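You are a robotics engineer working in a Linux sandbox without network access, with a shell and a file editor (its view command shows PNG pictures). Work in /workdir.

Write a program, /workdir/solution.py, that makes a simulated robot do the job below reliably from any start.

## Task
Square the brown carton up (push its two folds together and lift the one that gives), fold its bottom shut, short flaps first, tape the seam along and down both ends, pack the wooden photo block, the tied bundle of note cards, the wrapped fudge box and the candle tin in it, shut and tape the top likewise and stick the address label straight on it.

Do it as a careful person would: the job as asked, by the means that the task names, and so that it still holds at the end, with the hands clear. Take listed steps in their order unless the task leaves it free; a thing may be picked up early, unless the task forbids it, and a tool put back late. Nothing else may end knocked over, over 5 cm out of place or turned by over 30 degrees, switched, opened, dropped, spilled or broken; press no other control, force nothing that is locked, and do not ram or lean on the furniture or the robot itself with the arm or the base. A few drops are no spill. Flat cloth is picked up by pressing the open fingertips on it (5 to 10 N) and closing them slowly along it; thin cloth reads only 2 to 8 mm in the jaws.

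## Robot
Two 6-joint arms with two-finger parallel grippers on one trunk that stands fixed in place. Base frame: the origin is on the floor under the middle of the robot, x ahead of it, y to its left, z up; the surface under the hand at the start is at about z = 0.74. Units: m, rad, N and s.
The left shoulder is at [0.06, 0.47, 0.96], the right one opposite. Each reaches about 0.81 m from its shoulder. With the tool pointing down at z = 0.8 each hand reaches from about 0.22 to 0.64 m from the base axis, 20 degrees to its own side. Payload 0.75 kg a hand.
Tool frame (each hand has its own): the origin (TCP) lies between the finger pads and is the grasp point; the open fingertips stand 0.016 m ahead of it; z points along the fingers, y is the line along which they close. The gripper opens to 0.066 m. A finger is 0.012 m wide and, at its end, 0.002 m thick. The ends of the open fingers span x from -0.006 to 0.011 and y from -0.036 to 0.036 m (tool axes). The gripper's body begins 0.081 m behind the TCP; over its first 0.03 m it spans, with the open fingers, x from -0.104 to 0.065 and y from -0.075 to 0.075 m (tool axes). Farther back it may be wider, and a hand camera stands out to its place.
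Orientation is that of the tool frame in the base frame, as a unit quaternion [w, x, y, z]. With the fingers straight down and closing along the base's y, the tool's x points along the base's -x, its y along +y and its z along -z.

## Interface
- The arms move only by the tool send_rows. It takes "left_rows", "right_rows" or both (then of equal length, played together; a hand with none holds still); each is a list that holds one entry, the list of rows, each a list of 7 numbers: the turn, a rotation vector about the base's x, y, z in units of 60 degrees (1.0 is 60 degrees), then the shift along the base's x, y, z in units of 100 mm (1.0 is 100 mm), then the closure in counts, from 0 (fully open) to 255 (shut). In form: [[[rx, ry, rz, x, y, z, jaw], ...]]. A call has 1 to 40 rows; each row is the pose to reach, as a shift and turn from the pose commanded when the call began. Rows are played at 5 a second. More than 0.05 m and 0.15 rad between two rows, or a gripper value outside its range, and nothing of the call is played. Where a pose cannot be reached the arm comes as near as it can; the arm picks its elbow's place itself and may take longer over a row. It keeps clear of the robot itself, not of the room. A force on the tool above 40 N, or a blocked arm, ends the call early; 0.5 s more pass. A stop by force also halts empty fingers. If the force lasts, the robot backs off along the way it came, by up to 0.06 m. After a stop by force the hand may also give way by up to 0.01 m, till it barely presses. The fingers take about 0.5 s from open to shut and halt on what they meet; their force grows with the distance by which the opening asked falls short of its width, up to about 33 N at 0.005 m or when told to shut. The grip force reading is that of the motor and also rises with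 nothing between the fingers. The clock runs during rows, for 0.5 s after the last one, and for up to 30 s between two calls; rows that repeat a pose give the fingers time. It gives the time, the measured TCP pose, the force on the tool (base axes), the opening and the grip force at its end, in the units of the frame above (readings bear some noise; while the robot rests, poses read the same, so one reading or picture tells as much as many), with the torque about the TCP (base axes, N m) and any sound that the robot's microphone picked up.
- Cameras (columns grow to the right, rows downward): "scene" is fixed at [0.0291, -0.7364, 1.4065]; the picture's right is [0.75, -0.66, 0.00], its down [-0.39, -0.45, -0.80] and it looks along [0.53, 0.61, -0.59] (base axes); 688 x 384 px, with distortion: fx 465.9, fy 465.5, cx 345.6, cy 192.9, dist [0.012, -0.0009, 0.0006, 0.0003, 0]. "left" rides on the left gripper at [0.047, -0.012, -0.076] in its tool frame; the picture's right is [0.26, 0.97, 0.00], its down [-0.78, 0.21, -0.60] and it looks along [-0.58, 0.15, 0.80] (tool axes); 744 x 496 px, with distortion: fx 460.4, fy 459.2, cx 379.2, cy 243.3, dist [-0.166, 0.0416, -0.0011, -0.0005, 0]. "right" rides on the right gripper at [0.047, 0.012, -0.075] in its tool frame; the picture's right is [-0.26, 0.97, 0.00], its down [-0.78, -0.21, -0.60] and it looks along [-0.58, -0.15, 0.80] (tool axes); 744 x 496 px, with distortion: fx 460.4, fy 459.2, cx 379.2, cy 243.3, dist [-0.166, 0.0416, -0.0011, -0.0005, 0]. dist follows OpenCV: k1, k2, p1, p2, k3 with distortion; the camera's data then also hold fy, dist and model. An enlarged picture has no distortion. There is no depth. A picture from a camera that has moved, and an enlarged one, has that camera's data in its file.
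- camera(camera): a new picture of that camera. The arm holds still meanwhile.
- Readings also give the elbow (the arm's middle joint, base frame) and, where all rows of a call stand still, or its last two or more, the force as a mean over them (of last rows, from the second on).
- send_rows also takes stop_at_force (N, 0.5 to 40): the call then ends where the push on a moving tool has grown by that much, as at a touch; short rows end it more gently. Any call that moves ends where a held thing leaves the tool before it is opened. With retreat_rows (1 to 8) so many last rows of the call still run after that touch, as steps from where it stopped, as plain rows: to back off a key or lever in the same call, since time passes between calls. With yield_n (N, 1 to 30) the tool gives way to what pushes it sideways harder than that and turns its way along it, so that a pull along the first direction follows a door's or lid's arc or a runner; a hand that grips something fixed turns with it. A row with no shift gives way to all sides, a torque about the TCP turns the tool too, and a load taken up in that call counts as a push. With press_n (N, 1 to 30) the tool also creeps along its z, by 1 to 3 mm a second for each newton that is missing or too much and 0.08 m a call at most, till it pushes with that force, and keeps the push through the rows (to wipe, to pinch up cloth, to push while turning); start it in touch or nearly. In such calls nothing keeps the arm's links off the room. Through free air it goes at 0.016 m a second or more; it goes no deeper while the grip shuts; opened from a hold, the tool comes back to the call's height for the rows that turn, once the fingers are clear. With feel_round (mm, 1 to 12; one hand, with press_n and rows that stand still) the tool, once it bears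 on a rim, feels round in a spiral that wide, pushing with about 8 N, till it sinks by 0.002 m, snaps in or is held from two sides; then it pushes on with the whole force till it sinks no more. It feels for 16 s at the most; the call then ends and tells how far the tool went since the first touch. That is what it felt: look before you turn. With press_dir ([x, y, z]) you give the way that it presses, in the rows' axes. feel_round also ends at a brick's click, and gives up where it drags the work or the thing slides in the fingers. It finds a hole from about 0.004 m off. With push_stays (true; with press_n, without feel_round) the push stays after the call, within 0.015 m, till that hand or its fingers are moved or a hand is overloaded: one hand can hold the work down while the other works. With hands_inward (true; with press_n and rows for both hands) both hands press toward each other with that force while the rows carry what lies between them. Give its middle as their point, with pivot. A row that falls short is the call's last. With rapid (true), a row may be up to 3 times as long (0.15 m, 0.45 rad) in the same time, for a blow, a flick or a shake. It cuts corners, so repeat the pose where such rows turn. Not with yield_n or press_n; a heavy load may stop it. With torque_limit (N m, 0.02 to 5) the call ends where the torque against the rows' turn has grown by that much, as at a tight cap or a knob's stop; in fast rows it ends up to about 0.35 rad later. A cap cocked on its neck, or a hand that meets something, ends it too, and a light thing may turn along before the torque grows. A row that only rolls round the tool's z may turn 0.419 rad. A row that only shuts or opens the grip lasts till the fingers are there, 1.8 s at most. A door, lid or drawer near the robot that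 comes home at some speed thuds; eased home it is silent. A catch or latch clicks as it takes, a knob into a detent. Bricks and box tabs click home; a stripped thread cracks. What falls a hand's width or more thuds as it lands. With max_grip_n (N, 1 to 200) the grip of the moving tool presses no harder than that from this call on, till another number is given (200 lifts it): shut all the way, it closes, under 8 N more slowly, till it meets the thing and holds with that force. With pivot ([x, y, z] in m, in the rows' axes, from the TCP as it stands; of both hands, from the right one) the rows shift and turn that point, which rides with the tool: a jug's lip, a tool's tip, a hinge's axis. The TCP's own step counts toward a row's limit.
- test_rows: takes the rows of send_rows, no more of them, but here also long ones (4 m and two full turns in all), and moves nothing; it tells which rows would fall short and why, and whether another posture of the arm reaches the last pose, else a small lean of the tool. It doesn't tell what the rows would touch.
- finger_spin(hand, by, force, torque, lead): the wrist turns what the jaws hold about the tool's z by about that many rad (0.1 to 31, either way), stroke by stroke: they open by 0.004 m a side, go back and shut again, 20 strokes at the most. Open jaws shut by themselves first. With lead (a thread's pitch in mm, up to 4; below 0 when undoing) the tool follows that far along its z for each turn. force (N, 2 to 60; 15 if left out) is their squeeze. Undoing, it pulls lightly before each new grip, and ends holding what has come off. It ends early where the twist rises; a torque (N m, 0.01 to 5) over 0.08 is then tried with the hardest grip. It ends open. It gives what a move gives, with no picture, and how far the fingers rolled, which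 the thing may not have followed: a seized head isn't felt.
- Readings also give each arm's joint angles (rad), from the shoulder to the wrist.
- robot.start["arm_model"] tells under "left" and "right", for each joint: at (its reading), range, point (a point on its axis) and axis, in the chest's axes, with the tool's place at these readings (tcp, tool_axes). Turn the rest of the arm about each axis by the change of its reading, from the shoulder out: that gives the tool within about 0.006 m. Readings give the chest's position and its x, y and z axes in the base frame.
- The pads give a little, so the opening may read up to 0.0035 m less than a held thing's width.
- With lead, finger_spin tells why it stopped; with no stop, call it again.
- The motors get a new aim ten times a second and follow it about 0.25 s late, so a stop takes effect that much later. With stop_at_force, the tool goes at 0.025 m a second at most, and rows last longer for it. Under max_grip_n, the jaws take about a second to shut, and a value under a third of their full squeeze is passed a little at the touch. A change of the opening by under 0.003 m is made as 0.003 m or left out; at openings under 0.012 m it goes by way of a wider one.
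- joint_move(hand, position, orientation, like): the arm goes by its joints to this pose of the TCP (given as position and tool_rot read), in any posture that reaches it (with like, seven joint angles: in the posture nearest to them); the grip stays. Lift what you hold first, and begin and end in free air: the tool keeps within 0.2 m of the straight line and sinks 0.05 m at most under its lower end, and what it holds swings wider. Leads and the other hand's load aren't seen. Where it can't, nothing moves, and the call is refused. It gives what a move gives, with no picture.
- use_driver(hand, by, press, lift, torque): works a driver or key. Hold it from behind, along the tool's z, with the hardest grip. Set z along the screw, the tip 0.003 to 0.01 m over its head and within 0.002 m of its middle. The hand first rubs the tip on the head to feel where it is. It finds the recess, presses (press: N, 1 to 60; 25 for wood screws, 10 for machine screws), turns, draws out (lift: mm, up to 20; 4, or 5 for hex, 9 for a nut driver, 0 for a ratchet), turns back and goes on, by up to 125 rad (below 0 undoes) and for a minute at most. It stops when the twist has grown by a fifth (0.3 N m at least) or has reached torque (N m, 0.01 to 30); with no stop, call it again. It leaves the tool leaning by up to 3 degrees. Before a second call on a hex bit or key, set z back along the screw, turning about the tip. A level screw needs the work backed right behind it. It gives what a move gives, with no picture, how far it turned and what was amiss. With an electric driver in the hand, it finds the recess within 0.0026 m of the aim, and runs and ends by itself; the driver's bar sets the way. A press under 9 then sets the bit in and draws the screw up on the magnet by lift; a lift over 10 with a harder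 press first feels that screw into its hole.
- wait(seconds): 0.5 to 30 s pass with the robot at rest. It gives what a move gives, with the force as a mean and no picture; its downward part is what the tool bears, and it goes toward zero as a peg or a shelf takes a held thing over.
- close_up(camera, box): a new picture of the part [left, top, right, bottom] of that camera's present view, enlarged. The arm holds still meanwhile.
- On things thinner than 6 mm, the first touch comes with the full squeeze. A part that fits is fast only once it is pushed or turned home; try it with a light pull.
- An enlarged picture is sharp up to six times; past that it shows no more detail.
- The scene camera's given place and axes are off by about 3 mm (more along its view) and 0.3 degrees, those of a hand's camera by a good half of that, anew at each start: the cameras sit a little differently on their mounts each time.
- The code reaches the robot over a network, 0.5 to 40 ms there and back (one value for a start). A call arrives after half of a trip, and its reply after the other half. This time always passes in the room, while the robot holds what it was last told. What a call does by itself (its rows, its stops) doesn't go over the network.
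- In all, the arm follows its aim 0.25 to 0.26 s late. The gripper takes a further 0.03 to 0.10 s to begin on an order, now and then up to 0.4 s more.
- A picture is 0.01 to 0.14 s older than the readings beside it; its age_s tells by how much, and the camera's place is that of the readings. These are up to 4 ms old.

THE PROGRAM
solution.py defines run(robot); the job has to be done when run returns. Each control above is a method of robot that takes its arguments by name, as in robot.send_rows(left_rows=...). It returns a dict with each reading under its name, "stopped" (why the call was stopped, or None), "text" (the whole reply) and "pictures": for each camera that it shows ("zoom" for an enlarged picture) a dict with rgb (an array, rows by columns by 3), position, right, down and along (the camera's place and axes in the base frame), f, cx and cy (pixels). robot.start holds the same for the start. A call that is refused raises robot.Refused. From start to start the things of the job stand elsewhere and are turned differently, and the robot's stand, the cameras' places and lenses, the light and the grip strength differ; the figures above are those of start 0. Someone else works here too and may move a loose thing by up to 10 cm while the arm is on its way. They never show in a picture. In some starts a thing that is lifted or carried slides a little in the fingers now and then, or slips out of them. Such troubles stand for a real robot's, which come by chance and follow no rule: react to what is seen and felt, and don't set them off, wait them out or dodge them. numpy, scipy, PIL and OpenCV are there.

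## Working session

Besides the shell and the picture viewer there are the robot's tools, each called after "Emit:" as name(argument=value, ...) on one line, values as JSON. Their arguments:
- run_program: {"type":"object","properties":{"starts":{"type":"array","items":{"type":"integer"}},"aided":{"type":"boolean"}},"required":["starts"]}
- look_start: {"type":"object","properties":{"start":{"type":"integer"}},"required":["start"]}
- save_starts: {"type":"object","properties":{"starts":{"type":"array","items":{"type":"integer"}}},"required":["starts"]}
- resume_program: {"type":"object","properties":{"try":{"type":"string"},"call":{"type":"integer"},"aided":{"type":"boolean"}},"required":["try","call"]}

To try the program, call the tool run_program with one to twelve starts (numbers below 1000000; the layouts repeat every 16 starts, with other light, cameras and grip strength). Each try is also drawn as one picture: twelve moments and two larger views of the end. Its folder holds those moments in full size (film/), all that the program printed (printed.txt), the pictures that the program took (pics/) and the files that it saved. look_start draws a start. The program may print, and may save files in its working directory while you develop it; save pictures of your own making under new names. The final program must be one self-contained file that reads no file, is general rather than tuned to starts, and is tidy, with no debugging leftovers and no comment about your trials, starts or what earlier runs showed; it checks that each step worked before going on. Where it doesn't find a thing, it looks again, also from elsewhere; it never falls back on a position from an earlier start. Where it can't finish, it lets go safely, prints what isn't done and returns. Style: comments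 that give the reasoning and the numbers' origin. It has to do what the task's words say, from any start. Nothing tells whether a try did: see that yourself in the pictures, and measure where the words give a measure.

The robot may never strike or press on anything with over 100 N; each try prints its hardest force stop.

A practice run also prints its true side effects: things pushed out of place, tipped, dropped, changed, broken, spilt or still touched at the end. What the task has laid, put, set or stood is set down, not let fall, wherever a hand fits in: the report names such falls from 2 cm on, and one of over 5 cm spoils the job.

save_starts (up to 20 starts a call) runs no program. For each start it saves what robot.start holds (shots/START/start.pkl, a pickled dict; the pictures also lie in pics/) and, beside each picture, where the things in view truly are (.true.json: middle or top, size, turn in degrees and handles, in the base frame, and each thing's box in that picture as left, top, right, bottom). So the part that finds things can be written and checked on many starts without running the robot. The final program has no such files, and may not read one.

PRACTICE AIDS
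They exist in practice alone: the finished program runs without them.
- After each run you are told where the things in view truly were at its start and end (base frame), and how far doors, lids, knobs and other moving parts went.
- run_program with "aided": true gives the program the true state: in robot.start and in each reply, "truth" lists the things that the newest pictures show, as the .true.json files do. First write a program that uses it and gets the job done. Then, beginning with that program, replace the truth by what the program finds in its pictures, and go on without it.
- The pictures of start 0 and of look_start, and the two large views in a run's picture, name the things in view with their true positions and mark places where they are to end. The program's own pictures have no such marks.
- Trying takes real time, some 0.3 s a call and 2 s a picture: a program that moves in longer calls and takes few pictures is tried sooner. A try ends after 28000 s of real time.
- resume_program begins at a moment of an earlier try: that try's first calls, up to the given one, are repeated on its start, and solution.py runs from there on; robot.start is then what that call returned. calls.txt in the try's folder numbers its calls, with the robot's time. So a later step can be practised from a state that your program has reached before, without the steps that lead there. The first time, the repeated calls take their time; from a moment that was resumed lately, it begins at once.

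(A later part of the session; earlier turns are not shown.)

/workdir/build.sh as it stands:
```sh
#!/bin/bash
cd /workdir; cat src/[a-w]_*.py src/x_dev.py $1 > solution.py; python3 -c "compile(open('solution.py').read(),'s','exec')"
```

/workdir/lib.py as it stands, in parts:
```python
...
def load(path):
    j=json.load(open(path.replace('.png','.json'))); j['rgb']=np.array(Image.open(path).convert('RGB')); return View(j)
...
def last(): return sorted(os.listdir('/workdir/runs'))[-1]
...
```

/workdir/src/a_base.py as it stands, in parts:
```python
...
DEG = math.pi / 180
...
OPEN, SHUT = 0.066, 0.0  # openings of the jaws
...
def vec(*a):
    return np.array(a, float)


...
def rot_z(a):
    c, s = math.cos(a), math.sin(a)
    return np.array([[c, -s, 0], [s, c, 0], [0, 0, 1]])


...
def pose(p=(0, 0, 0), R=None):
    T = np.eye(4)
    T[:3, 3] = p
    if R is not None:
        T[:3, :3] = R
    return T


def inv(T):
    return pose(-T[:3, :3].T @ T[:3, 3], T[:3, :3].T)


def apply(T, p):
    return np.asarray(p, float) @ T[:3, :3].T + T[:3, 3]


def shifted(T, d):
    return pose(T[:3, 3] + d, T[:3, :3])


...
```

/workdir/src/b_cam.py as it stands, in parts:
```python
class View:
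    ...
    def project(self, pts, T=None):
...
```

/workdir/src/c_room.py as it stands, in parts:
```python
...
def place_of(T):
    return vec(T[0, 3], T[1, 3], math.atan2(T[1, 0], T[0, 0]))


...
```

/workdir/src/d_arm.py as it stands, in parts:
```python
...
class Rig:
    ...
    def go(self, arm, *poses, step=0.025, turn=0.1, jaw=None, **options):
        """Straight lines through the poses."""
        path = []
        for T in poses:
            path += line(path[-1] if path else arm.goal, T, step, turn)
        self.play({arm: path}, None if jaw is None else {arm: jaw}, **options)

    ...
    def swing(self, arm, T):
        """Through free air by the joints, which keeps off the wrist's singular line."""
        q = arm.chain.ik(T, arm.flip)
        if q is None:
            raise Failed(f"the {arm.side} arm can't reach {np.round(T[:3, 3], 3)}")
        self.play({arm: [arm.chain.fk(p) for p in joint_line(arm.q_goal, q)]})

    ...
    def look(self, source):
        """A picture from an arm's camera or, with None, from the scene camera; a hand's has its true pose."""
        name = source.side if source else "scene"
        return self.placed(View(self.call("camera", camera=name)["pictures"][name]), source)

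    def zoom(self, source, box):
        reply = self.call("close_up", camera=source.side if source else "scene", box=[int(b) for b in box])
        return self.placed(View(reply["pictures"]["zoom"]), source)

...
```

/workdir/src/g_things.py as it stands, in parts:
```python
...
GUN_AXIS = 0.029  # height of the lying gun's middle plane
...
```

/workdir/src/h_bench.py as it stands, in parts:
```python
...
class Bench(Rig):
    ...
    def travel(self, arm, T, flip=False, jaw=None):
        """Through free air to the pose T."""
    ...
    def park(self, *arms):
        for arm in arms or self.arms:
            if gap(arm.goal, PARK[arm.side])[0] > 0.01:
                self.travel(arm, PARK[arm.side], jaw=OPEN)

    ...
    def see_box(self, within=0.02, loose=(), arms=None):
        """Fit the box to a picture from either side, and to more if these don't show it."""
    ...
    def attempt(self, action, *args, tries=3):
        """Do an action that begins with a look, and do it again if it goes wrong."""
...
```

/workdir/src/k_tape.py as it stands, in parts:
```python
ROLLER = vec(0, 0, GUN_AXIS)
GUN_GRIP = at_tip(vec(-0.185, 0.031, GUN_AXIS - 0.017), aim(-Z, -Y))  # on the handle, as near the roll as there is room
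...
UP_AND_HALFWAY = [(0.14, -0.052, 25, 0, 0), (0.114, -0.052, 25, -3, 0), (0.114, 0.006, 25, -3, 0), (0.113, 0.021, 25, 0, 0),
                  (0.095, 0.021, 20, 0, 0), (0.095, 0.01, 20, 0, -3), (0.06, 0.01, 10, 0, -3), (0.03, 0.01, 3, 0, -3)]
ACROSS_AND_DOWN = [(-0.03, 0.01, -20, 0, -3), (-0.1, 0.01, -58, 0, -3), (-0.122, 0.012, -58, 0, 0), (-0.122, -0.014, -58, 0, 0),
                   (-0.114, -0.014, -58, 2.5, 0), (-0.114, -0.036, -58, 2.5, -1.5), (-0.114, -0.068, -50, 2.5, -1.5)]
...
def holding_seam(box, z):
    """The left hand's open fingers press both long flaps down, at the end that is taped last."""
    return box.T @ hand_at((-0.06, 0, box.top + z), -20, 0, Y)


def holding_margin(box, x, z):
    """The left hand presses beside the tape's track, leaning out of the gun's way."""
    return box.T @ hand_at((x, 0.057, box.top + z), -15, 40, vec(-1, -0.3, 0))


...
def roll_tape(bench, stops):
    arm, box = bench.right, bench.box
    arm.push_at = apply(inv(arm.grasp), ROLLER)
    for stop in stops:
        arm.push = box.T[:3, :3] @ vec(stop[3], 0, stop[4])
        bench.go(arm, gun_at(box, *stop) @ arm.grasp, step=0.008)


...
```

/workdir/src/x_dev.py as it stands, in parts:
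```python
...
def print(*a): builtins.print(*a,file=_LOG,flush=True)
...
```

```bash
cd /workdir && ls old | tr '\n' ' '; python3 - <<'E'
import pickle
log=pickle.load(open('runs/065_start9/log.pkl','rb'))
for n,name,w,kw,arms,tr in log:
    if tr and 255<n<311:
        print(n,name,w,[t['name'] for t in tr][:30]) 
        
for n,name,w,kw,arms,tr in log[::-1]:
    if tr:
        for t in tr: print(t)
        break
E
```

```text
dry.py e1.py e10.py e11.py e12.py e13.py e14.py e15.py e16.py e17.py e18.py e2.py e20.py e21.py e22.py e23.py e24.py e25.py e26.py e27.py e28.py e29.py e3.py e30.py e31.py e32.py e4.py e5.py e6.py e7.py e8.py e9.py scan1.py scan2.py src_0927 t1.py t2.py t3.py t4.py t5.py t6.py t7.py t8.py 256 send_rows move_gun<take_gun<tape_seam ['brown carton', 'wooden photo block', 'brown carton inside', 'tied bundle of note cards', 'wrapped fudge box', 'candle tin', 'address label', 'red tape gun', 'cardboard base', 'brown carton right top flap', 'brown carton left wall', 'brown carton right wall', 'brown carton left bottom flap', 'brown carton back bottom flap', 'brown carton front top flap', 'brown carton right bottom flap']
257 send_rows move_gun<take_gun<tape_seam ['brown carton', 'wooden photo block', 'brown carton inside', 'tied bundle of note cards', 'wrapped fudge box', 'candle tin', 'address label', 'red tape gun', 'cardboard base', 'brown carton left wall', 'brown carton right wall', 'brown carton left bottom flap', 'brown carton right top flap', 'brown carton right bottom flap', 'brown carton back bottom flap', 'brown carton left top flap']
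258 send_rows move_gun<take_gun<tape_seam ['brown carton', 'wooden photo block', 'brown carton inside', 'tied bundle of note cards', 'wrapped fudge box', 'candle tin', 'address label', 'red tape gun', 'brown carton right bottom flap', 'brown carton right wall', 'brown carton back bottom flap', 'brown carton front bottom flap', 'brown carton right top flap', 'brown carton back wall', 'carton leaflet', 'brown carton left bottom flap']
259 send_rows view<see_box<tape_seam ['brown carton', 'wooden photo block', 'brown carton inside', 'tied bundle of note cards', 'wrapped fudge box', 'candle tin', 'address label', 'red tape gun', 'brown carton right bottom flap', 'brown carton right wall', 'brown carton front bottom flap', 'brown carton left bottom flap', 'brown carton back bottom flap', 'brown carton left wall', 'brown carton right top flap', 'brown carton back wall']
260 send_rows view<see_box<tape_seam ['brown carton', 'wooden photo block', 'brown carton inside', 'tied bundle of note cards', 'wrapped fudge box', 'candle tin', 'address label', 'red tape gun', 'brown carton right bottom flap', 'brown carton right wall', 'brown carton front bottom flap', 'brown carton back bottom flap', 'brown carton left bottom flap', 'brown carton right top flap', 'brown carton back wall', 'brown carton left wall']
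261 camera view<see_box<tape_seam ['brown carton', 'tied bundle of note cards', 'wrapped fudge box', 'candle tin', 'address label', 'red tape gun', 'brown carton right bottom flap', 'brown carton right wall', 'brown carton front bottom flap', 'brown carton back bottom flap', 'brown carton left bottom flap', 'brown carton right top flap', 'brown carton back wall', 'brown carton left wall', 'carton leaflet', 'brown carton back top flap']
262 send_rows view<see_box<tape_seam ['brown carton', 'tied bundle of note cards', 'wrapped fudge box', 'candle tin', 'address label', 'red tape gun', 'brown carton right bottom flap', 'brown carton right wall', 'brown carton left bottom flap', 'brown carton back bottom flap', 'brown carton front bottom flap', 'brown carton left wall', 'brown carton right top flap', 'brown carton back wall', 'carton leaflet', 'brown carton left top flap']
263 camera view<see_box<tape_seam ['brown carton', 'wooden photo block', 'brown carton inside', 'tied bundle of note cards', 'wrapped fudge box', 'candle tin', 'address label', 'red tape gun', 'brown carton right bottom flap', 'brown carton right wall', 'brown carton left bottom flap', 'brown carton back bottom flap', 'brown carton front bottom flap', 'brown carton left wall', 'brown carton right top flap', 'brown carton back wall']
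264 send_rows tape_seam<steps ['brown carton', 'wooden photo block', 'brown carton inside', 'tied bundle of note cards', 'wrapped fudge box', 'candle tin', 'address label', 'red tape gun', 'brown carton left bottom flap', 'brown carton front bottom flap', 'brown carton back bottom flap', 'brown carton left wall', 'brown carton right bottom flap', 'brown carton back wall', 'brown carton right wall', 'brown carton left top flap']
265 send_rows tape_seam<steps ['brown carton', 'wooden photo block', 'brown carton inside', 'tied bundle of note cards', 'wrapped fudge box', 'candle tin', 'address label', 'brown carton left bottom flap', 'red tape gun', 'brown carton left wall', 'brown carton front bottom flap', 'brown carton back bottom flap', 'brown carton back wall', 'brown carton right bottom flap', 'brown carton left top flap', 'brown carton front top flap']
266 send_rows roll_tape<tape_seam<steps ['brown carton', 'wooden photo block', 'brown carton inside', 'tied bundle of note cards', 'wrapped fudge box', 'candle tin', 'address label', 'brown carton left bottom flap', 'red tape gun', 'brown carton left wall', 'brown carton front bottom flap', 'brown carton back bottom flap', 'brown carton back wall', 'brown carton right bottom flap', 'brown carton left top flap', 'brown carton front top flap']
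267 send_rows roll_tape<tape_seam<steps ['brown carton', 'wooden photo block', 'brown carton inside', 'tied bundle of note cards', 'wrapped fudge box', 'candle tin', 'address label', 'brown carton left bottom flap', 'red tape gun', 'brown carton left wall', 'brown carton front bottom flap', 'brown carton back bottom flap', 'brown carton back wall', 'brown carton right bottom flap', 'brown carton left top flap', 'brown carton front top flap']
268 send_rows roll_tape<tape_seam<steps ['brown carton', 'wooden photo block', 'brown carton inside', 'tied bundle of note cards', 'wrapped fudge box', 'candle tin', 'address label', 'brown carton left bottom flap', 'red tape gun', 'brown carton left wall', 'brown carton front bottom flap', 'brown carton back bottom flap', 'brown carton back wall', 'brown carton right bottom flap', 'brown carton left top flap', 'brown carton front top flap']
269 send_rows roll_tape<tape_seam<steps ['brown carton', 'wooden photo block', 'brown carton inside', 'tied bundle of note cards', 'wrapped fudge box', 'candle tin', 'address label', 'brown carton left bottom flap', 'red tape gun', 'brown carton left wall', 'brown carton front bottom flap', 'brown carton back bottom flap', 'brown carton back wall', 'brown carton right bottom flap', 'brown carton left top flap', 'brown carton front top flap']
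270 send_rows roll_tape<tape_seam<steps ['brown carton', 'wooden photo block', 'brown carton inside', 'tied bundle of note cards', 'wrapped fudge box', 'candle tin', 'address label', 'brown carton left bottom flap', 'red tape gun', 'brown carton left wall', 'brown carton front bottom flap', 'brown carton back bottom flap', 'brown carton back wall', 'brown carton right bottom flap', 'brown carton left top flap', 'brown carton front top flap']
271 send_rows roll_tape<tape_seam<steps ['brown carton', 'wooden photo block', 'brown carton inside', 'tied bundle of note cards', 'wrapped fudge box', 'candle tin', 'address label', 'brown carton left bottom flap', 'red tape gun', 'brown carton left wall', 'brown carton front bottom flap', 'brown carton back bottom flap', 'brown carton back wall', 'brown carton right bottom flap', 'brown carton left top flap', 'brown carton front top flap']
272 send_rows roll_tape<tape_seam<steps ['brown carton', 'wooden photo block', 'brown carton inside', 'tied bundle of note cards', 'wrapped fudge box', 'candle tin', 'address label', 'brown carton left bottom flap', 'red tape gun', 'brown carton left wall', 'brown carton front bottom flap', 'brown carton back bottom flap', 'brown carton back wall', 'brown carton right bottom flap', 'brown carton left top flap', 'brown carton front top flap']
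273 send_rows roll_tape<tape_seam<steps ['brown carton', 'wooden photo block', 'brown carton inside', 'tied bundle of note cards', 'wrapped fudge box', 'candle tin', 'address label', 'brown carton left bottom flap', 'red tape gun', 'brown carton left wall', 'brown carton front bottom flap', 'brown carton back bottom flap', 'brown carton back wall', 'brown carton right bottom flap', 'brown carton left top flap', 'brown carton front top flap']
274 send_rows tape_seam<steps ['brown carton', 'wooden photo block', 'brown carton inside', 'tied bundle of note cards', 'wrapped fudge box', 'candle tin', 'address label', 'red tape gun', 'brown carton left bottom flap', 'brown carton left wall', 'brown carton back bottom flap', 'brown carton front bottom flap', 'brown carton back wall', 'brown carton left top flap', 'brown carton right bottom flap', 'brown carton back top flap']
275 send_rows tape_seam<steps ['brown carton', 'wooden photo block', 'brown carton inside', 'tied bundle of note cards', 'wrapped fudge box', 'candle tin', 'address label', 'red tape gun', 'brown carton left bottom flap', 'brown carton left wall', 'brown carton back bottom flap', 'brown carton back wall', 'brown carton front bottom flap', 'brown carton right bottom flap', 'brown carton left top flap', 'brown carton back top flap']
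276 send_rows tape_seam<steps ['brown carton', 'wooden photo block', 'brown carton inside', 'tied bundle of note cards', 'wrapped fudge box', 'candle tin', 'address label', 'brown carton back bottom flap', 'red tape gun', 'brown carton left bottom flap', 'brown carton back wall', 'brown carton front bottom flap', 'brown carton left wall', 'brown carton right bottom flap', 'brown carton back top flap', 'brown carton right wall']
277 send_rows tape_seam<steps ['brown carton', 'wooden photo block', 'brown carton inside', 'tied bundle of note cards', 'wrapped fudge box', 'candle tin', 'address label', 'brown carton back bottom flap', 'red tape gun', 'brown carton left bottom flap', 'brown carton back wall', 'brown carton left wall', 'brown carton front bottom flap', 'brown carton right bottom flap', 'brown carton back top flap', 'brown carton left top flap']
278 send_rows roll_tape<tape_seam<steps ['brown carton', 'wooden photo block', 'brown carton inside', 'tied bundle of note cards', 'wrapped fudge box', 'candle tin', 'address label', 'brown carton back bottom flap', 'red tape gun', 'brown carton left bottom flap', 'brown carton back wall', 'brown carton left wall', 'brown carton front bottom flap', 'brown carton right bottom flap', 'brown carton back top flap', 'brown carton left top flap']
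279 send_rows roll_tape<tape_seam<steps ['brown carton', 'wooden photo block', 'brown carton inside', 'tied bundle of note cards', 'wrapped fudge box', 'candle tin', 'address label', 'brown carton back bottom flap', 'red tape gun', 'brown carton left bottom flap', 'brown carton back wall', 'brown carton left wall', 'brown carton front bottom flap', 'brown carton right bottom flap', 'brown carton back top flap', 'brown carton left top flap']
280 send_rows roll_tape<tape_seam<steps ['brown carton', 'wooden photo block', 'brown carton inside', 'tied bundle of note cards', 'wrapped fudge box', 'candle tin', 'address label', 'brown carton back bottom flap', 'red tape gun', 'brown carton left bottom flap', 'brown carton back wall', 'brown carton left wall', 'brown carton front bottom flap', 'brown carton right bottom flap', 'brown carton back top flap', 'brown carton left top flap']
281 send_rows roll_tape<tape_seam<steps ['brown carton', 'wooden photo block', 'brown carton inside', 'tied bundle of note cards', 'wrapped fudge box', 'candle tin', 'address label', 'brown carton back bottom flap', 'red tape gun', 'brown carton left bottom flap', 'brown carton back wall', 'brown carton left wall', 'brown carton front bottom flap', 'brown carton right bottom flap', 'brown carton back top flap', 'brown carton left top flap']
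282 send_rows roll_tape<tape_seam<steps ['brown carton', 'wooden photo block', 'brown carton inside', 'tied bundle of note cards', 'wrapped fudge box', 'candle tin', 'address label', 'brown carton back bottom flap', 'red tape gun', 'brown carton left bottom flap', 'brown carton back wall', 'brown carton left wall', 'brown carton front bottom flap', 'brown carton right bottom flap', 'brown carton back top flap', 'brown carton left top flap']
283 send_rows roll_tape<tape_seam<steps ['brown carton', 'wooden photo block', 'brown carton inside', 'tied bundle of note cards', 'wrapped fudge box', 'candle tin', 'address label', 'brown carton back bottom flap', 'red tape gun', 'brown carton left bottom flap', 'brown carton back wall', 'brown carton left wall', 'brown carton front bottom flap', 'brown carton right bottom flap', 'brown carton back top flap', 'brown carton left top flap']
284 send_rows roll_tape<tape_seam<steps ['brown carton', 'wooden photo block', 'brown carton inside', 'tied bundle of note cards', 'wrapped fudge box', 'candle tin', 'address label', 'brown carton back bottom flap', 'red tape gun', 'brown carton left bottom flap', 'brown carton back wall', 'brown carton left wall', 'brown carton front bottom flap', 'brown carton right bottom flap', 'brown carton back top flap', 'brown carton left top flap']
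285 send_rows roll_tape<tape_seam<steps ['brown carton', 'wooden photo block', 'brown carton inside', 'tied bundle of note cards', 'wrapped fudge box', 'candle tin', 'address label', 'brown carton back bottom flap', 'red tape gun', 'brown carton left bottom flap', 'brown carton back wall', 'brown carton left wall', 'brown carton front bottom flap', 'brown carton right bottom flap', 'brown carton back top flap', 'brown carton left top flap']
286 send_rows roll_tape<tape_seam<steps ['brown carton', 'wooden photo block', 'brown carton inside', 'tied bundle of note cards', 'wrapped fudge box', 'candle tin', 'address label', 'brown carton back bottom flap', 'red tape gun', 'brown carton left bottom flap', 'brown carton back wall', 'brown carton left wall', 'brown carton front bottom flap', 'brown carton right bottom flap', 'brown carton back top flap', 'brown carton left top flap']
287 send_rows roll_tape<tape_seam<steps ['brown carton', 'wooden photo block', 'brown carton inside', 'tied bundle of note cards', 'wrapped fudge box', 'candle tin', 'address label', 'brown carton back bottom flap', 'red tape gun', 'brown carton left bottom flap', 'brown carton back wall', 'brown carton left wall', 'brown carton front bottom flap', 'brown carton right bottom flap', 'brown carton back top flap', 'brown carton left top flap']
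288 send_rows roll_tape<tape_seam<steps ['brown carton', 'wooden photo block', 'brown carton inside', 'tied bundle of note cards', 'wrapped fudge box', 'candle tin', 'address label', 'brown carton back bottom flap', 'red tape gun', 'brown carton left bottom flap', 'brown carton back wall', 'brown carton left wall', 'brown carton front bottom flap', 'brown carton right bottom flap', 'brown carton back top flap', 'brown carton left top flap']
289 send_rows roll_tape<tape_seam<steps ['brown carton', 'wooden photo block', 'brown carton inside', 'tied bundle of note cards', 'wrapped fudge box', 'candle tin', 'address label', 'brown carton back bottom flap', 'red tape gun', 'brown carton left bottom flap', 'brown carton back wall', 'brown carton left wall', 'brown carton front bottom flap', 'brown carton right bottom flap', 'brown carton back top flap', 'brown carton left top flap']
290 send_rows roll_tape<tape_seam<steps ['brown carton', 'wooden photo block', 'brown carton inside', 'tied bundle of note cards', 'wrapped fudge box', 'candle tin', 'address label', 'brown carton back bottom flap', 'red tape gun', 'brown carton left bottom flap', 'brown carton back wall', 'brown carton left wall', 'brown carton front bottom flap', 'brown carton right bottom flap', 'brown carton back top flap', 'brown carton left top flap']
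291 send_rows roll_tape<tape_seam<steps ['brown carton', 'wooden photo block', 'brown carton inside', 'tied bundle of note cards', 'wrapped fudge box', 'candle tin', 'address label', 'brown carton back bottom flap', 'red tape gun', 'brown carton left bottom flap', 'brown carton back wall', 'brown carton left wall', 'brown carton front bottom flap', 'brown carton right bottom flap', 'brown carton back top flap', 'brown carton left top flap']
292 send_rows tape_seam<steps ['brown carton', 'wooden photo block', 'brown carton inside', 'tied bundle of note cards', 'wrapped fudge box', 'candle tin', 'address label', 'red tape gun', 'brown carton back bottom flap', 'brown carton back wall', 'brown carton left bottom flap', 'brown carton left wall', 'brown carton front bottom flap', 'brown carton right bottom flap', 'brown carton back top flap', 'brown carton right wall']
293 send_rows park<tape_seam<steps ['brown carton', 'wooden photo block', 'brown carton inside', 'tied bundle of note cards', 'wrapped fudge box', 'candle tin', 'address label', 'red tape gun', 'brown carton left bottom flap', 'brown carton left wall', 'brown carton front bottom flap', 'brown carton back bottom flap', 'brown carton back wall', 'brown carton right bottom flap', 'brown carton left top flap', 'brown carton right wall']
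294 send_rows park<tape_seam<steps ['brown carton', 'wooden photo block', 'brown carton inside', 'tied bundle of note cards', 'wrapped fudge box', 'candle tin', 'address label', 'red tape gun', 'brown carton left bottom flap', 'brown carton left wall', 'brown carton front bottom flap', 'brown carton back bottom flap', 'brown carton back wall', 'brown carton right bottom flap', 'brown carton left top flap', 'brown carton right wall']
295 send_rows roll_tape<tape_seam<steps ['brown carton', 'wooden photo block', 'brown carton inside', 'tied bundle of note cards', 'wrapped fudge box', 'candle tin', 'address label', 'red tape gun', 'brown carton front bottom flap', 'brown carton back bottom flap', 'brown carton left bottom flap', 'brown carton right bottom flap', 'brown carton back wall', 'brown carton left wall', 'brown carton right wall', 'brown carton left top flap']
296 send_rows return_gun<tape_seam<steps ['brown carton', 'wooden photo block', 'brown carton inside', 'tied bundle of note cards', 'wrapped fudge box', 'candle tin', 'address label', 'red tape gun', 'brown carton right bottom flap', 'brown carton right wall', 'brown carton back bottom flap', 'brown carton front bottom flap', 'brown carton right top flap', 'brown carton back wall', 'carton leaflet', 'brown carton left bottom flap']
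297 send_rows move_gun<return_gun<tape_seam ['brown carton', 'wooden photo block', 'brown carton inside', 'tied bundle of note cards', 'wrapped fudge box', 'candle tin', 'address label', 'red tape gun', 'cardboard base', 'brown carton right wall', 'brown carton left wall', 'brown carton left bottom flap', 'brown carton right bottom flap', 'brown carton right top flap', 'brown carton front bottom flap', 'brown carton back bottom flap']
298 send_rows move_gun<return_gun<tape_seam ['brown carton', 'wooden photo block', 'brown carton inside', 'tied bundle of note cards', 'wrapped fudge box', 'candle tin', 'address label', 'red tape gun', 'cardboard base', 'brown carton right top flap', 'brown carton right wall', 'brown carton left wall', 'brown carton left bottom flap', 'brown carton front top flap', 'brown carton right bottom flap', 'brown carton back bottom flap']
299 send_rows move_gun<return_gun<tape_seam ['brown carton', 'wooden photo block', 'brown carton inside', 'tied bundle of note cards', 'wrapped fudge box', 'candle tin', 'address label', 'red tape gun', 'cardboard base', 'brown carton right top flap', 'brown carton right wall', 'brown carton left wall', 'brown carton left bottom flap', 'brown carton front top flap', 'brown carton right bottom flap', 'brown carton back bottom flap']
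300 send_rows release<return_gun<tape_seam ['brown carton', 'wooden photo block', 'brown carton inside', 'tied bundle of note cards', 'wrapped fudge box', 'candle tin', 'address label', 'red tape gun', 'cardboard base', 'brown carton right top flap', 'brown carton right wall', 'brown carton left wall', 'brown carton left bottom flap', 'brown carton front top flap', 'brown carton right bottom flap', 'brown carton back bottom flap']
301 send_rows return_gun<tape_seam<steps ['brown carton', 'wooden photo block', 'brown carton inside', 'tied bundle of note cards', 'wrapped fudge box', 'candle tin', 'address label', 'red tape gun', 'cardboard base', 'brown carton right wall', 'brown carton right top flap', 'brown carton left wall', 'brown carton left bottom flap', 'brown carton right bottom flap', 'brown carton front top flap', 'brown carton front bottom flap']
302 send_rows park<return_gun<tape_seam ['brown carton', 'wooden photo block', 'brown carton inside', 'tied bundle of note cards', 'wrapped fudge box', 'candle tin', 'address label', 'brown carton left wall', 'brown carton left bottom flap', 'brown carton back bottom flap', 'brown carton left top flap', 'brown carton back wall']
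303 joint_move jump<park<return_gun ['brown carton', 'wooden photo block', 'brown carton inside', 'tied bundle of note cards', 'wrapped fudge box', 'candle tin', 'address label', 'brown carton left wall', 'brown carton left bottom flap', 'brown carton back bottom flap', 'brown carton left top flap', 'brown carton back wall']
304 send_rows park<return_gun<tape_seam ['brown carton', 'wooden photo block', 'brown carton inside', 'tied bundle of note cards', 'wrapped fudge box', 'candle tin', 'address label', 'brown carton left wall', 'red tape gun', 'brown carton left bottom flap', 'brown carton back bottom flap', 'brown carton left top flap', 'brown carton back wall', 'cardboard base']
305 send_rows view<see_box<tape_seam ['brown carton', 'wooden photo block', 'brown carton inside', 'tied bundle of note cards', 'wrapped fudge box', 'candle tin', 'address label', 'brown carton right bottom flap', 'brown carton front bottom flap', 'brown carton right wall', 'brown carton back bottom flap', 'brown carton left bottom flap', 'brown carton back wall', 'brown carton right top flap', 'brown carton left wall', 'brown carton front top flap']
306 send_rows view<see_box<tape_seam ['brown carton', 'wooden photo block', 'brown carton inside', 'tied bundle of note cards', 'wrapped fudge box', 'candle tin', 'address label', 'brown carton front bottom flap', 'brown carton left bottom flap', 'brown carton right bottom flap', 'brown carton back bottom flap', 'brown carton right wall', 'brown carton left wall', 'brown carton back wall', 'brown carton front top flap', 'brown carton right top flap']
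307 camera view<see_box<tape_seam ['brown carton', 'wooden photo block', 'brown carton inside', 'tied bundle of note cards', 'wrapped fudge box', 'candle tin', 'address label', 'brown carton front bottom flap', 'brown carton left bottom flap', 'brown carton right bottom flap', 'brown carton back bottom flap', 'brown carton right wall', 'brown carton left wall', 'brown carton back wall', 'brown carton front top flap', 'brown carton right top flap']
308 send_rows view<see_box<tape_seam ['brown carton', 'wooden photo block', 'brown carton inside', 'tied bundle of note cards', 'wrapped fudge box', 'candle tin', 'address label', 'brown carton left bottom flap', 'brown carton front bottom flap', 'brown carton back bottom flap', 'brown carton left wall', 'brown carton right bottom flap', 'brown carton back wall', 'brown carton right wall', 'brown carton left top flap', 'brown carton front top flap']
309 camera view<see_box<tape_seam ['brown carton', 'wooden photo block', 'brown carton inside', 'tied bundle of note cards', 'wrapped fudge box', 'candle tin', 'address label', 'brown carton left bottom flap', 'brown carton front bottom flap', 'brown carton back bottom flap', 'brown carton left wall', 'brown carton right bottom flap', 'brown carton back wall', 'brown carton right wall', 'brown carton left top flap', 'brown carton front top flap']
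310 camera spy<steps ['brown carton', 'wooden photo block', 'brown carton inside', 'tied bundle of note cards', 'wrapped fudge box', 'candle tin', 'address label', 'brown carton left bottom flap', 'brown carton front bottom flap', 'brown carton back bottom flap', 'brown carton left wall', 'brown carton right bottom flap', 'brown carton back wall', 'brown carton right wall', 'brown carton left top flap', 'brown carton front top flap']
{'name': 'brown carton', 'centre': [0.263, -0.023, 0.859], 'size': [0.2, 0.096, 0.004], 'yaw': -88.0, 'tilt': 90, 'foot_top_z': [0.811, 0.907]}
{'name': 'wooden photo block', 'centre': [0.445, 0.293, 0.752], 'size': [0.054, 0.076, 0.024], 'yaw': -1.0, 'tilt': 0, 'foot_top_z': [0.74, 0.764]}
{'name': 'brown carton inside', 'top': [0.335, -0.021, 0.901], 'size': [0.188, 0.128], 'yaw': -88.0}
{'name': 'tied bundle of note cards', 'centre': [0.291, 0.294, 0.75], 'size': [0.052, 0.074, 0.02], 'yaw': 180.0, 'tilt': 0, 'foot_top_z': [0.74, 0.76]}
{'name': 'wrapped fudge box', 'centre': [0.526, 0.309, 0.757], 'size': [0.05, 0.068, 0.034], 'yaw': 90.0, 'tilt': 0, 'foot_top_z': [0.74, 0.774]}
{'name': 'candle tin', 'centre': [0.612, 0.307, 0.757], 'size': [0.052, 0.052, 0.035], 'yaw': 66.0, 'tilt': 0, 'foot_top_z': [0.74, 0.775]}
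{'name': 'address label', 'centre': [0.598, 0.122, 0.815], 'size': [0.076, 0.114, 0.0], 'yaw': -73.0, 'tilt': 0, 'foot_top_z': [0.814, 0.816]}
{'name': 'brown carton left bottom flap', 'centre': [0.332, 0.043, 0.903], 'handles': [[0.354, 0.015, 0.903]], 'moves': 'turns', 'axis': [1.0, 0.0, 0.0], 'pivot': [0.332, 0.078, 0.903], 'now': 89.9, 'shut_open': [90.0, 0.0]}
{'name': 'brown carton right bottom flap', 'centre': [0.339, -0.089, 0.903], 'handles': [[0.316, -0.062, 0.903]], 'moves': 'turns', 'axis': [-1.0, 0.0, 0.0], 'pivot': [0.339, -0.125, 0.903], 'now': 89.9, 'shut_open': [90.0, 0.0]}
{'name': 'brown carton front bottom flap', 'centre': [0.299, -0.022, 0.907], 'handles': [[0.325, 0.011, 0.907]], 'moves': 'turns', 'axis': [-0.04, 1.0, 0.0], 'pivot': [0.263, -0.023, 0.907], 'now': 90.2, 'shut_open': [90.0, 0.0]}
{'name': 'brown carton back bottom flap', 'centre': [0.371, -0.025, 0.907], 'handles': [[0.345, -0.058, 0.907]], 'moves': 'turns', 'axis': [0.04, -1.0, 0.0], 'pivot': [0.407, -0.023, 0.907], 'now': 90.2, 'shut_open': [90.0, 0.0]}
{'name': 'brown carton left wall', 'centre': [0.332, 0.078, 0.859], 'moves': 'turns', 'axis': [0.0, 0.0, 1.0], 'pivot': [0.402, 0.077, 0.859], 'now': 87.8, 'shut_open': [90.0, 0.0]}
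{'name': 'brown carton right wall', 'centre': [0.339, -0.125, 0.859], 'moves': 'turns', 'axis': [0.0, 0.0, 1.0], 'pivot': [0.269, -0.123, 0.859], 'now': 87.8, 'shut_open': [90.0, 0.0]}
{'name': 'brown carton back wall', 'centre': [0.407, -0.023, 0.859], 'moves': 'turns', 'axis': [0.0, 0.0, 1.0], 'pivot': [0.409, -0.123, 0.859], 'now': 92.2, 'shut_open': [90.0, 0.0]}
{'name': 'brown carton left top flap', 'centre': [0.332, 0.078, 0.779], 'handles': [[0.332, 0.078, 0.752]], 'moves': 'turns', 'axis': [-1.0, 0.0, 0.0], 'pivot': [0.332, 0.078, 0.815], 'now': 0.0, 'shut_open': [90.0, 0.0]}
{'name': 'brown carton right top flap', 'centre': [0.339, -0.125, 0.779], 'handles': [[0.339, -0.125, 0.752]], 'moves': 'turns', 'axis': [1.0, 0.0, 0.0], 'pivot': [0.339, -0.125, 0.815], 'now': -0.0, 'shut_open': [90.0, 0.0]}
```

```bash
cd /workdir && cat > gl.py <<'E'
# gun truth in the hand and roller in the box: gl.py run from to
from lib import *
run=sys.argv[1] if sys.argv[1]!='-' else last(); a,b=int(sys.argv[2]),int(sys.argv[3])
B=None
for n,name,w,kw,arms,tr in pickle.load(open(f'runs/{run}/log.pkl','rb')):
    T={t['name']:t for t in tr or []}
    if 'brown carton inside' in T:
        t=T['brown carton inside']; y=t['yaw']*DEG
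        if math.cos(y+50*DEG)<0: y+=math.pi
        B=pose(t['top'],rot_z(y))
    if a<=n<=b and 'red tape gun' in T:
        g=T['red tape gun']; P,Gl,F,wd=arms[1]; G=P@inv(GUN_GRIP)
        c=apply(inv(G),g['centre'])-(-0.1455,0.0475,GUN_AXIS); h=apply(inv(G),g['handles'][0])-(-0.2388,0.031,GUN_AXIS)
        u=inv(B)[:3,:3]@G[:3,0]
        print(n,w.split('<')[0][:9],'c',np.round(c*1e3).astype(int),'h',np.round(h*1e3).astype(int),'tilt',g['tilt'],'| roller',np.round(apply(inv(B)@G,ROLLER)*1e3).astype(int),'goal',np.round(apply(inv(B)@Gl@inv(GUN_GRIP),ROLLER)*1e3).astype(int),f'sl {math.degrees(math.atan2(-u[0],-u[2])):.0f}','box',np.round(B[:2,3]*1e3).astype(int),f'{place_of(B)[2]/DEG:.0f}')
E
python3 gl.py 065_start9 254 296; python3 - <<'E'
import pickle
log=pickle.load(open('/workdir/runs/065_start9/log.pkl','rb'))
for k in (247,283):
    print([t for t in log[k][5] if 'gun' in t['name']])
E
```

```text
254 take_gun c [-6  1  4] h [-6  1  1] tilt 0 | roller [ 476  -89 -129] goal [ 479  -90 -127] sl -89 box [353 -21] -49
255 take_gun c [-5  0  5] h [-5  0  3] tilt 3 | roller [ 477  -90 -128] goal [ 479  -90 -127] sl -90 box [353 -21] -49
256 move_gun c [-1  7  5] h [-2  9  5] tilt 7 | roller [ 348  -61 -123] goal [ 348  -64 -127] sl 91 box [353 -21] -49
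257 move_gun c [ 5 11  2] h [ 5 11  3] tilt 64 | roller [ 333 -178 -141] goal [ 334 -180 -141] sl 24 box [353 -21] -49
258 move_gun c [ 5 -2  9] h [ 5 -2 12] tilt 92 | roller [203   8 -33] goal [205   9 -32] sl 0 box [353 -21] -49
259 view c [ 5 -2  9] h [ 5 -1 12] tilt 92 | roller [204  10 -33] goal [205   9 -32] sl 0 box [353 -21] -49
260 view c [ 4 -2  9] h [ 5 -2 12] tilt 92 | roller [204  10 -33] goal [205   9 -32] sl 0 box [353 -21] -49
261 view c [ 4 -2  9] h [ 5 -2 12] tilt 92 | roller [204  10 -33] goal [205   9 -32] sl 0 box [353 -21] -49
262 view c [ 5 -2 10] h [ 5 -2 13] tilt 92 | roller [204  11 -33] goal [205   9 -32] sl 0 box [353 -21] -49
263 view c [ 5 -2 10] h [ 5 -2 13] tilt 92 | roller [204  11 -33] goal [205   9 -32] sl 0 box [353 -21] -49
264 tape_seam c [ 5 -2  9] h [ 5 -2 12] tilt 92 | roller [205  10 -33] goal [205   9 -32] sl 0 box [353 -21] -49
265 tape_seam c [ 5 -2  9] h [ 4 -3 13] tilt 92 | roller [205  10 -33] goal [204   8 -32] sl 0 box [354 -21] -49
266 roll_tape c [ 6 -2  9] h [ 6 -3 13] tilt 92 | roller [142   6 -47] goal [144   8 -44] sl 25 box [354 -21] -49
267 roll_tape c [ 6 -2  9] h [ 6 -5 12] tilt 92 | roller [121   6 -48] goal [118   7 -44] sl 26 box [354 -21] -49
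268 roll_tape c [5 0 9] h [ 6 -5 13] tilt 92 | roller [112   7  16] goal [118   7  14] sl 26 box [354 -21] -49
269 roll_tape c [ 6 -1  8] h [ 7 -4 12] tilt 92 | roller [115   6  25] goal [117   7  29] sl 25 box [354 -21] -49
270 roll_tape c [ 6 -1  9] h [ 6 -4 12] tilt 92 | roller [98  5 25] goal [99  7 29] sl 20 box [354 -21] -49
271 roll_tape c [ 6 -2  9] h [ 6 -2 11] tilt 91 | roller [99  9 19] goal [99  7 18] sl 20 box [354 -21] -49
272 roll_tape c [ 6 -2  9] h [ 5 -2 10] tilt 91 | roller [67  7 19] goal [64  7 18] sl 10 box [354 -21] -49
273 roll_tape c [ 6 -3  9] h [ 5 -2 10] tilt 91 | roller [37  9 20] goal [34  6 18] sl 3 box [354 -21] -49
274 tape_seam c [ 6 -2  9] h [ 5 -1  9] tilt 91 | roller [37 10 20] goal [34  6 18] sl 3 box [354 -21] -49
275 tape_seam c [ 6 -2  9] h [ 5 -2  9] tilt 91 | roller [36 10 20] goal [34  6 18] sl 3 box [354 -21] -49
276 tape_seam c [ 6 -2  9] h [ 5 -2  9] tilt 91 | roller [36 10 20] goal [34  6 18] sl 3 box [354 -21] -49
277 tape_seam c [ 6 -2  9] h [ 5 -2  9] tilt 91 | roller [34 12 20] goal [32  9 18] sl 3 box [353 -24] -49
278 roll_tape c [ 3 -3  8] h [ 3 -3  7] tilt 90 | roller [-26  11  21] goal [-28   9  18] sl -20 box [353 -25] -49
279 roll_tape c [1 1 8] h [ 1 -2  4] tilt 89 | roller [-100    8   16] goal [-98   8  18] sl -57 box [353 -25] -49
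280 roll_tape c [ 1 -1  7] h [ 2 -1  4] tilt 89 | roller [-120    6   19] goal [-120    7   20] sl -58 box [353 -25] -49
281 roll_tape c [2 0 7] h [ 2 -1  3] tilt 89 | roller [-121    6   -8] goal [-120    7   -6] sl -58 box [353 -25] -49
282 roll_tape c [ 2 -1  8] h [1 0 4] tilt 89 | roller [-110    8  -13] goal [-114    9   -6] sl -59 box [354 -26] -48
283 roll_tape c [ 2 -1  8] h [ 2 -1  4] tilt 89 | roller [-110    9  -31] goal [-114    9  -28] sl -58 box [354 -26] -48
284 roll_tape c [ 2 -1  8] h [ 1 -1  4] tilt 88 | roller [-109    7  -69] goal [-114    9  -60] sl -51 box [354 -26] -48
285 roll_tape c [ 3 -1  8] h [ 2 -1  4] tilt 88 | roller [-109    8  -67] goal [-114    9  -60] sl -47 box [354 -26] -48
286 roll_tape c [ 3 -2  9] h [ 2 -2  5] tilt 88 | roller [-108    8  -63] goal [-114    9  -60] sl -43 box [354 -26] -48
287 roll_tape c [ 3 -2  9] h [ 2 -1  4] tilt 89 | roller [-113    8  -62] goal [-114    9  -60] sl -39 box [354 -26] -48
288 roll_tape c [ 2 -2  9] h [ 2 -1  4] tilt 88 | roller [-117    7  -61] goal [-114    9  -60] sl -35 box [354 -26] -48
289 roll_tape c [ 3 -2  9] h [ 3 -1  4] tilt 89 | roller [-121    7  -58] goal [-115    9  -60] sl -31 box [355 -27] -48
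290 roll_tape c [ 3 -2  8] h [ 2 -1  4] tilt 88 | roller [-142    9  -60] goal [-141    9  -60] sl -37 box [355 -27] -48
291 roll_tape c [ 4 -3 10] h [ 3 -2  5] tilt 87 | roller [-163    8   40] goal [-161    9   48] sl -15 box [355 -27] -48
292 tape_seam c [ 4 -2  9] h [ 3 -2  4] tilt 87 | roller [-162    5   41] goal [-160    7   48] sl -15 box [356 -25] -48
293 park c [ 4 -2  9] h [ 3 -1  5] tilt 87 | roller [-163    6   42] goal [-160    7   48] sl -15 box [356 -25] -48
294 park c [ 3 -2  9] h [ 4 -2  5] tilt 87 | roller [-163    6   43] goal [-160    7   48] sl -14 box [356 -25] -48
295 roll_tape c [ 5 -3 11] h [ 5 -2  7] tilt 87 | roller [-49   6  93] goal [-50   7  98] sl -0 box [356 -25] -48
296 return_gu c [ 5 -3 12] h [ 4 -2  8] tilt 87 | roller [200   4 -35] goal [200   6 -32] sl 0 box [356 -25] -48
[{'name': 'red tape gun', 'centre': [0.439, -0.436, 0.769], 'size': [0.307, 0.125, 0.058], 'yaw': 17.0, 'tilt': 0, 'foot_top_z': [0.74, 0.798], 'handles': [[0.354, -0.479, 0.769]]}]
[{'name': 'red tape gun', 'centre': [0.227, 0.117, 0.959], 'size': [0.307, 0.125, 0.058], 'yaw': -52.0, 'tilt': 88, 'foot_top_z': [0.812, 1.106], 'handles': [[0.176, 0.182, 1.006]]}]
```

```bash
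cd /workdir && grep -l "snap" runs/*/out.txt runs/*/printed.txt 2>/dev/null | tr '\n' ' '; echo; for f in $(grep -l "snap" runs/0[0-5]*/out.txt); do echo == $f; grep -B4 -A1 "snap" $f | cut -c1-200 | head -14; done | tail -50
```

```text
runs/048_start11/out.txt runs/049_start11/out.txt runs/052_start11/out.txt runs/054_start11/out.txt runs/055_start11/out.txt runs/056_start11/out.txt runs/065_start8/out.txt runs/065_start9/out.txt 
== runs/048_start11/out.txt
[247] (-0.15, 0.17, 20) roller [-150.1   -0.8  167.5] F [-1.  -0.2 -2.8] LF [ 0.5  1.6 16.1]
[248]  ([0.317, -0.049, 0.859], -112.0, 90) bb=90.3 bw=90.4 fb=90.3 rb=90.0 rw=89.6
taken
[251] left off ([0.316, -0.048, 0.859], -112.0, 90) bb=90.3 bw=90.4 fb=90.3 ft=1.2 rb=90.0 rw=89.6
  [255] ! ['heard: snap']
[255] (-0.16, 0.19, 20) roller [-160.    -1.2  187.1] F [11.1  0.5 -4.1] LF [-0.2 -4.4  3.2]
== runs/049_start11/out.txt
[253] (-0.15, 0.168, 20) roller [-151.    -1.3  166.8] F [ 0.   0.  -1.7]
       [0.316, -0.049, 0.859] 90
[255] (-0.155, 0.168, 20) roller [-153.9   -1.   165.2] F [ 6.5  0.4 -3.9]
       [0.316, -0.049, 0.859] 90
  [257] ! ['heard: snap']
[257] (-0.16, 0.175, 20) roller [-158.9   -0.7  172.7] F [10.1  0.2 -4.5]
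== runs/052_start11/out.txt
[244]  ([0.311, -0.054, 0.859], -52.0, 90) bb=90.3 fb=90.3 lb=90.0 lw=87.8 rb=90.0
[245] (-0.114, 0.118, -45) roller [-111.8    2.8  122.1] F [-4.   0.4 -0.1] LF [-4.9  0.1 15.5]
[246]  ([0.311, -0.054, 0.859], -52.0, 90) bb=90.3 fb=90.3 lb=90.0 lw=87.8 rb=90.0
== mark down call 247
  [248] ! ['heard: snap']
[248] (-0.114, 0.118, -40) roller [-111.4    0.4  113.1] F [-11.2   7.1  -6.4] LF [-4.5  0.1 16.1]
== runs/054_start11/out.txt
[236]  ([0.312, -0.054, 0.859], -52.0, 90) bb=90.3 fb=90.3 lb=90.0 lw=87.8 rb=90.0
== mark down call 236
[237] (-0.113, 0.118, -52) roller [-115.1   -0.1  116.7] F [-11.8   5.4  -5.4]
[238] (-0.113, 0.118, -46) roller [-113.8   -0.6  116. ] F [-10.4   4.8  -6.3]
  [239] ! ['heard: snap']
[239] (-0.113, 0.118, -40) roller [-113.4   -0.8  115.3] F [-10.4   5.6  -7.6]
== runs/055_start11/out.txt
[240] (-0.113, 0.104, -46) roller [-107.1    7.1  101.8] F [-11.2   4.5  -5.8] al -47.4
[241] (-0.113, 0.104, -42) roller [-107.     8.   104.2] F [-12.1   5.6  -5.7] al -44.1
[242] (-0.113, 0.104, -38) roller [-109.9    5.5  107.3] F [-10.7   6.2  -5.2] al -40.0
[243] (-0.14, 0.104, -38) roller [-138.9    5.3  105. ] F [ 7.1 -4.9 -3.7] al -37.9
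  [244] ! ['heard: snap']
[244] (-0.14, 0.21, -20) roller [-139.6  -44.5  206.2] F [-6.1  4.6 -3.7] al -20.3
== runs/056_start11/out.txt
[232] (-0.122, 0.155, -58) [-123.5    0.5  156.3] al -57.4
[233] (-0.114, 0.155, -58) [-116.3   -1.   149.7] al -58.6
[234] (-0.114, 0.13, -58) [-116.    -0.2  129.5] al -57.3
[235] (-0.114, 0.101, -58) [-116.    -0.2  100.5] al -57.3
  [236] ! ['heard: snap']
[236] (-0.114, 0.101, -46) [-114.5   -0.4   96.3] al -46.7
--
[248] (-0.114, 0.10700000000000001, -42) [-114.    -0.8  102.7] al -42.9
[249] (-0.114, 0.10700000000000001, -38) [-116.2   -1.4  106.8] al -39.1
[250] (-0.114, 0.10700000000000001, -34) [-119.5   -1.9  109.1] al -34.9
[251] (-0.114, 0.10700000000000001, -30) [-122.6   -1.4  110.5] al -30.9
  [255] ! ['heard: snap, rip']
[255] (-0.03, 0.179, -20) [-30.9   4.  183.5] al -19.5
--
```

```bash
cd /workdir && mkdir -p ex && cat > ex/cut1.py <<'E'
RESUME=('065_start9',7)
def rl(d,tag):
    G=inv(d.box.T)@d.right.pose@inv(d.right.grasp); u=G[:3,0]
    print(f'[{d.n}]',tag,'roller',np.round((apply(G,ROLLER)-d.box.top*Z)*1e3,1),f'sl {math.degrees(math.atan2(-u[0],-u[2])):.1f}','F',np.round(d.right.force@d.box.T[:3,:3],1),'SNAP' if 'snap' in d.heard else '','rip' if 'rip\n' in d.heard+'\n' else '')
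def main(bench,L,R):
    left, box = bench.left, bench.box
    bench.park(left)
    bench.attempt(take_gun)
    bench.see_box(arms=[left])
    bench.travel(left, holding_seam(box, 0.07), jaw=OPEN)
    left.push = -10 * Z
    bench.go(left, holding_seam(box, 0.002), step=0.006)
    box.flaps[:] = 90 * DEG
    roll_tape(bench, UP_AND_HALFWAY)
    left.push = np.zeros(3)
    bench.go(left, holding_seam(box, 0.03), shifted(holding_seam(box, 0.05), box.T[:3, :3] @ vec(-0.07, 0.03, 0)))
    bench.swing(left, holding_margin(box, -0.13, 0.05))
    bench.go(left, holding_margin(box, -0.04, 0.03), jaw=SHUT)
    left.push = -12 * Z
    bench.go(left, holding_margin(box, -0.04, 0.002), step=0.008)
    for trial,(rate,pz,z0) in enumerate(((0.8,-1.5,-0.052),(0.4,-1.5,-0.056),(0.8,-1.5,-0.045),(1.2,-1.5,-0.045),(0.0,-3,-0.06))):
        print('trial',rate,pz,z0)
        if trial: roll_tape(bench,[(-0.03,0.03,-20,0,0)])
        roll_tape(bench, ACROSS_AND_DOWN[:-1]); rl(bench,'down')
        roll_tape(bench,[(-0.114,z0,-54,2.5,-1.5)]); rl(bench,'start')
        for sl in range(-52,-29,2):
            z=z0-rate*(sl+54)/1e3
            roll_tape(bench,[(-0.114,z,sl,2.5,pz)]); rl(bench,(round(z*1e3),sl))
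            if 'snap' in bench.heard: break
        else:
            print('no cut')
        roll_tape(bench,[(-0.14,z,sl,0,0)]); rl(bench,'off')
        roll_tape(bench,[(-0.16,0.04,-15,0,0)]); rl(bench,'up')
        szoom(bench,apply(box.T,(-0.1,0,box.top)),70)
def szoom(d,p,half=60):
    u=(d.mem.get('sv') or d.mem.setdefault('sv',d.look(None))).project(p); u=np.clip(u,(half,half*.56),(688-half,384-half*.56)); return d.zoom(None,[u[0]-half,u[1]-half*.56,u[0]+half,u[1]+half*.56])
E
./build.sh ex/cut1.py
```

```text
(no output)
```

Emit:
resume_program(try="065_start9", call=244, aided=true)

```text
start 9: the program ran to its end; ended at 832 s after 148 calls; force stops 0; side effects: parcel back bottom is still touched; parcel gun is still touched; picture: runs/066_start9/film.png
truly, at the start (base frame, m): brown carton middle [0.45, -0.099, 0.742], turned -90.0 degrees; wooden photo block middle [0.352, 0.093, 0.752], turned -87.0 degrees; brown carton inside top [0.408, -0.099, 0.813], turned -90.0 degrees; tied bundle of note cards middle [0.443, 0.129, 0.75], turned 171.0 degrees; wrapped fudge box middle [0.34, 0.181, 0.757], turned 23.0 degrees; candle tin middle [0.315, 0.275, 0.757], turned 67.0 degrees; address label middle [0.598, 0.122, 0.815], turned -73.0 degrees; brown carton front bottom flap middle [0.366, -0.099, 0.742], turned to 0.0 degrees (shut 90.0, open 0.0); brown carton left bottom flap middle [0.37, -0.069, 0.748], turned to 0.0 degrees (shut 90.0, open 0.0); brown carton left wall middle [0.45, -0.068, 0.748], turned to 2.0 degrees (shut 90.0, open 0.0); brown carton back bottom flap middle [0.367, -0.239, 0.751], turned to 0.0 degrees (shut 90.0, open 0.0); brown carton back wall middle [0.451, -0.238, 0.751], turned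 to 178.0 degrees (shut 90.0, open 0.0); brown carton right bottom flap middle [0.371, -0.269, 0.744], turned to -0.0 degrees (shut 90.0, open 0.0); brown carton right wall middle [0.451, -0.269, 0.744], turned to 2.0 degrees (shut 90.0, open 0.0); brown carton left top flap middle [0.53, -0.068, 0.748], turned to 0.0 degrees (shut 90.0, open 0.0); brown carton front top flap middle [0.534, -0.098, 0.742], turned to 0.0 degrees (shut 90.0, open 0.0)
truly, at the end (base frame, m): brown carton middle [0.302, -0.077, 0.859], turned -48.0 degrees; wooden photo block middle [0.445, 0.293, 0.752], turned -1.0 degrees; brown carton inside top [0.355, -0.029, 0.901], turned -48.0 degrees; tied bundle of note cards middle [0.291, 0.294, 0.75], turned 180.0 degrees; wrapped fudge box middle [0.526, 0.309, 0.757], turned 90.0 degrees; candle tin middle [0.612, 0.307, 0.757], turned 66.0 degrees; address label middle [0.598, 0.122, 0.815], turned -73.0 degrees; brown carton back bottom flap middle [0.385, -0.008, 0.907], turned to 90.3 degrees (shut 90.0, open 0.0); red tape gun middle [0.25, 0.089, 1.092], turned -61.0 degrees; brown carton left bottom flap middle [0.311, 0.018, 0.903], turned to 90.0 degrees (shut 90.0, open 0.0); brown carton back wall middle [0.412, 0.016, 0.859], turned to 92.2 degrees (shut 90.0, open 0.0); brown carton left wall middle [0.289, 0.045, 0.859], turned to 87.8 degrees (shut 90.0, open 0.0); brown carton front bottom flap middle [0.328, -0.053, 0.907], turned to 89.7 degrees (shut 90.0, open 0.0); brown carton right bottom flap middle [0.402, -0.079, 0.903], turned to 90.0 degrees (shut 90.0, open 0.0); brown carton back top flap middle [0.413, 0.016, 0.775], turned to -2.0 degrees (shut 90.0, open 0.0); brown carton left top flap middle [0.289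, 0.045, 0.779], turned to 0.0 degrees (shut 90.0, open 0.0)
truly, parts that move: brown carton front bottom flap turns from 90 (shut) to 0 (open) degrees: 0 at the start, -4.8 to 90.3 on the way, 89.7 at the end; brown carton left bottom flap turns from 90 (shut) to 0 (open) degrees: 0 at the start, 0 to 148.3 on the way, 90 at the end; brown carton left wall turns from 90 (shut) to 0 (open) degrees: 2 at the start, 2 to 131.5 on the way, 87.8 at the end; brown carton back bottom flap turns from 90 (shut) to 0 (open) degrees: 0 at the start, -1.6 to 90.3 on the way, 90.3 at the end; brown carton back wall turns from 90 (shut) to 0 (open) degrees: 178 at the start, 48.5 to 178 on the way, 92.2 at the end; brown carton right bottom flap turns from 90 (shut) to 0 (open) degrees: -0 at the start, -0.6 to 148.5 on the way, 90 at the end; brown carton right wall turns from 90 (shut) to 0 (open) degrees: 2 at the start, 2 to 131.5 on the way, 87.9 at the end; brown carton left top flap turns from 90 (shut) to 0 (open) degrees: 0 at the start, 0 to 0 on the way, 0 at the end
```

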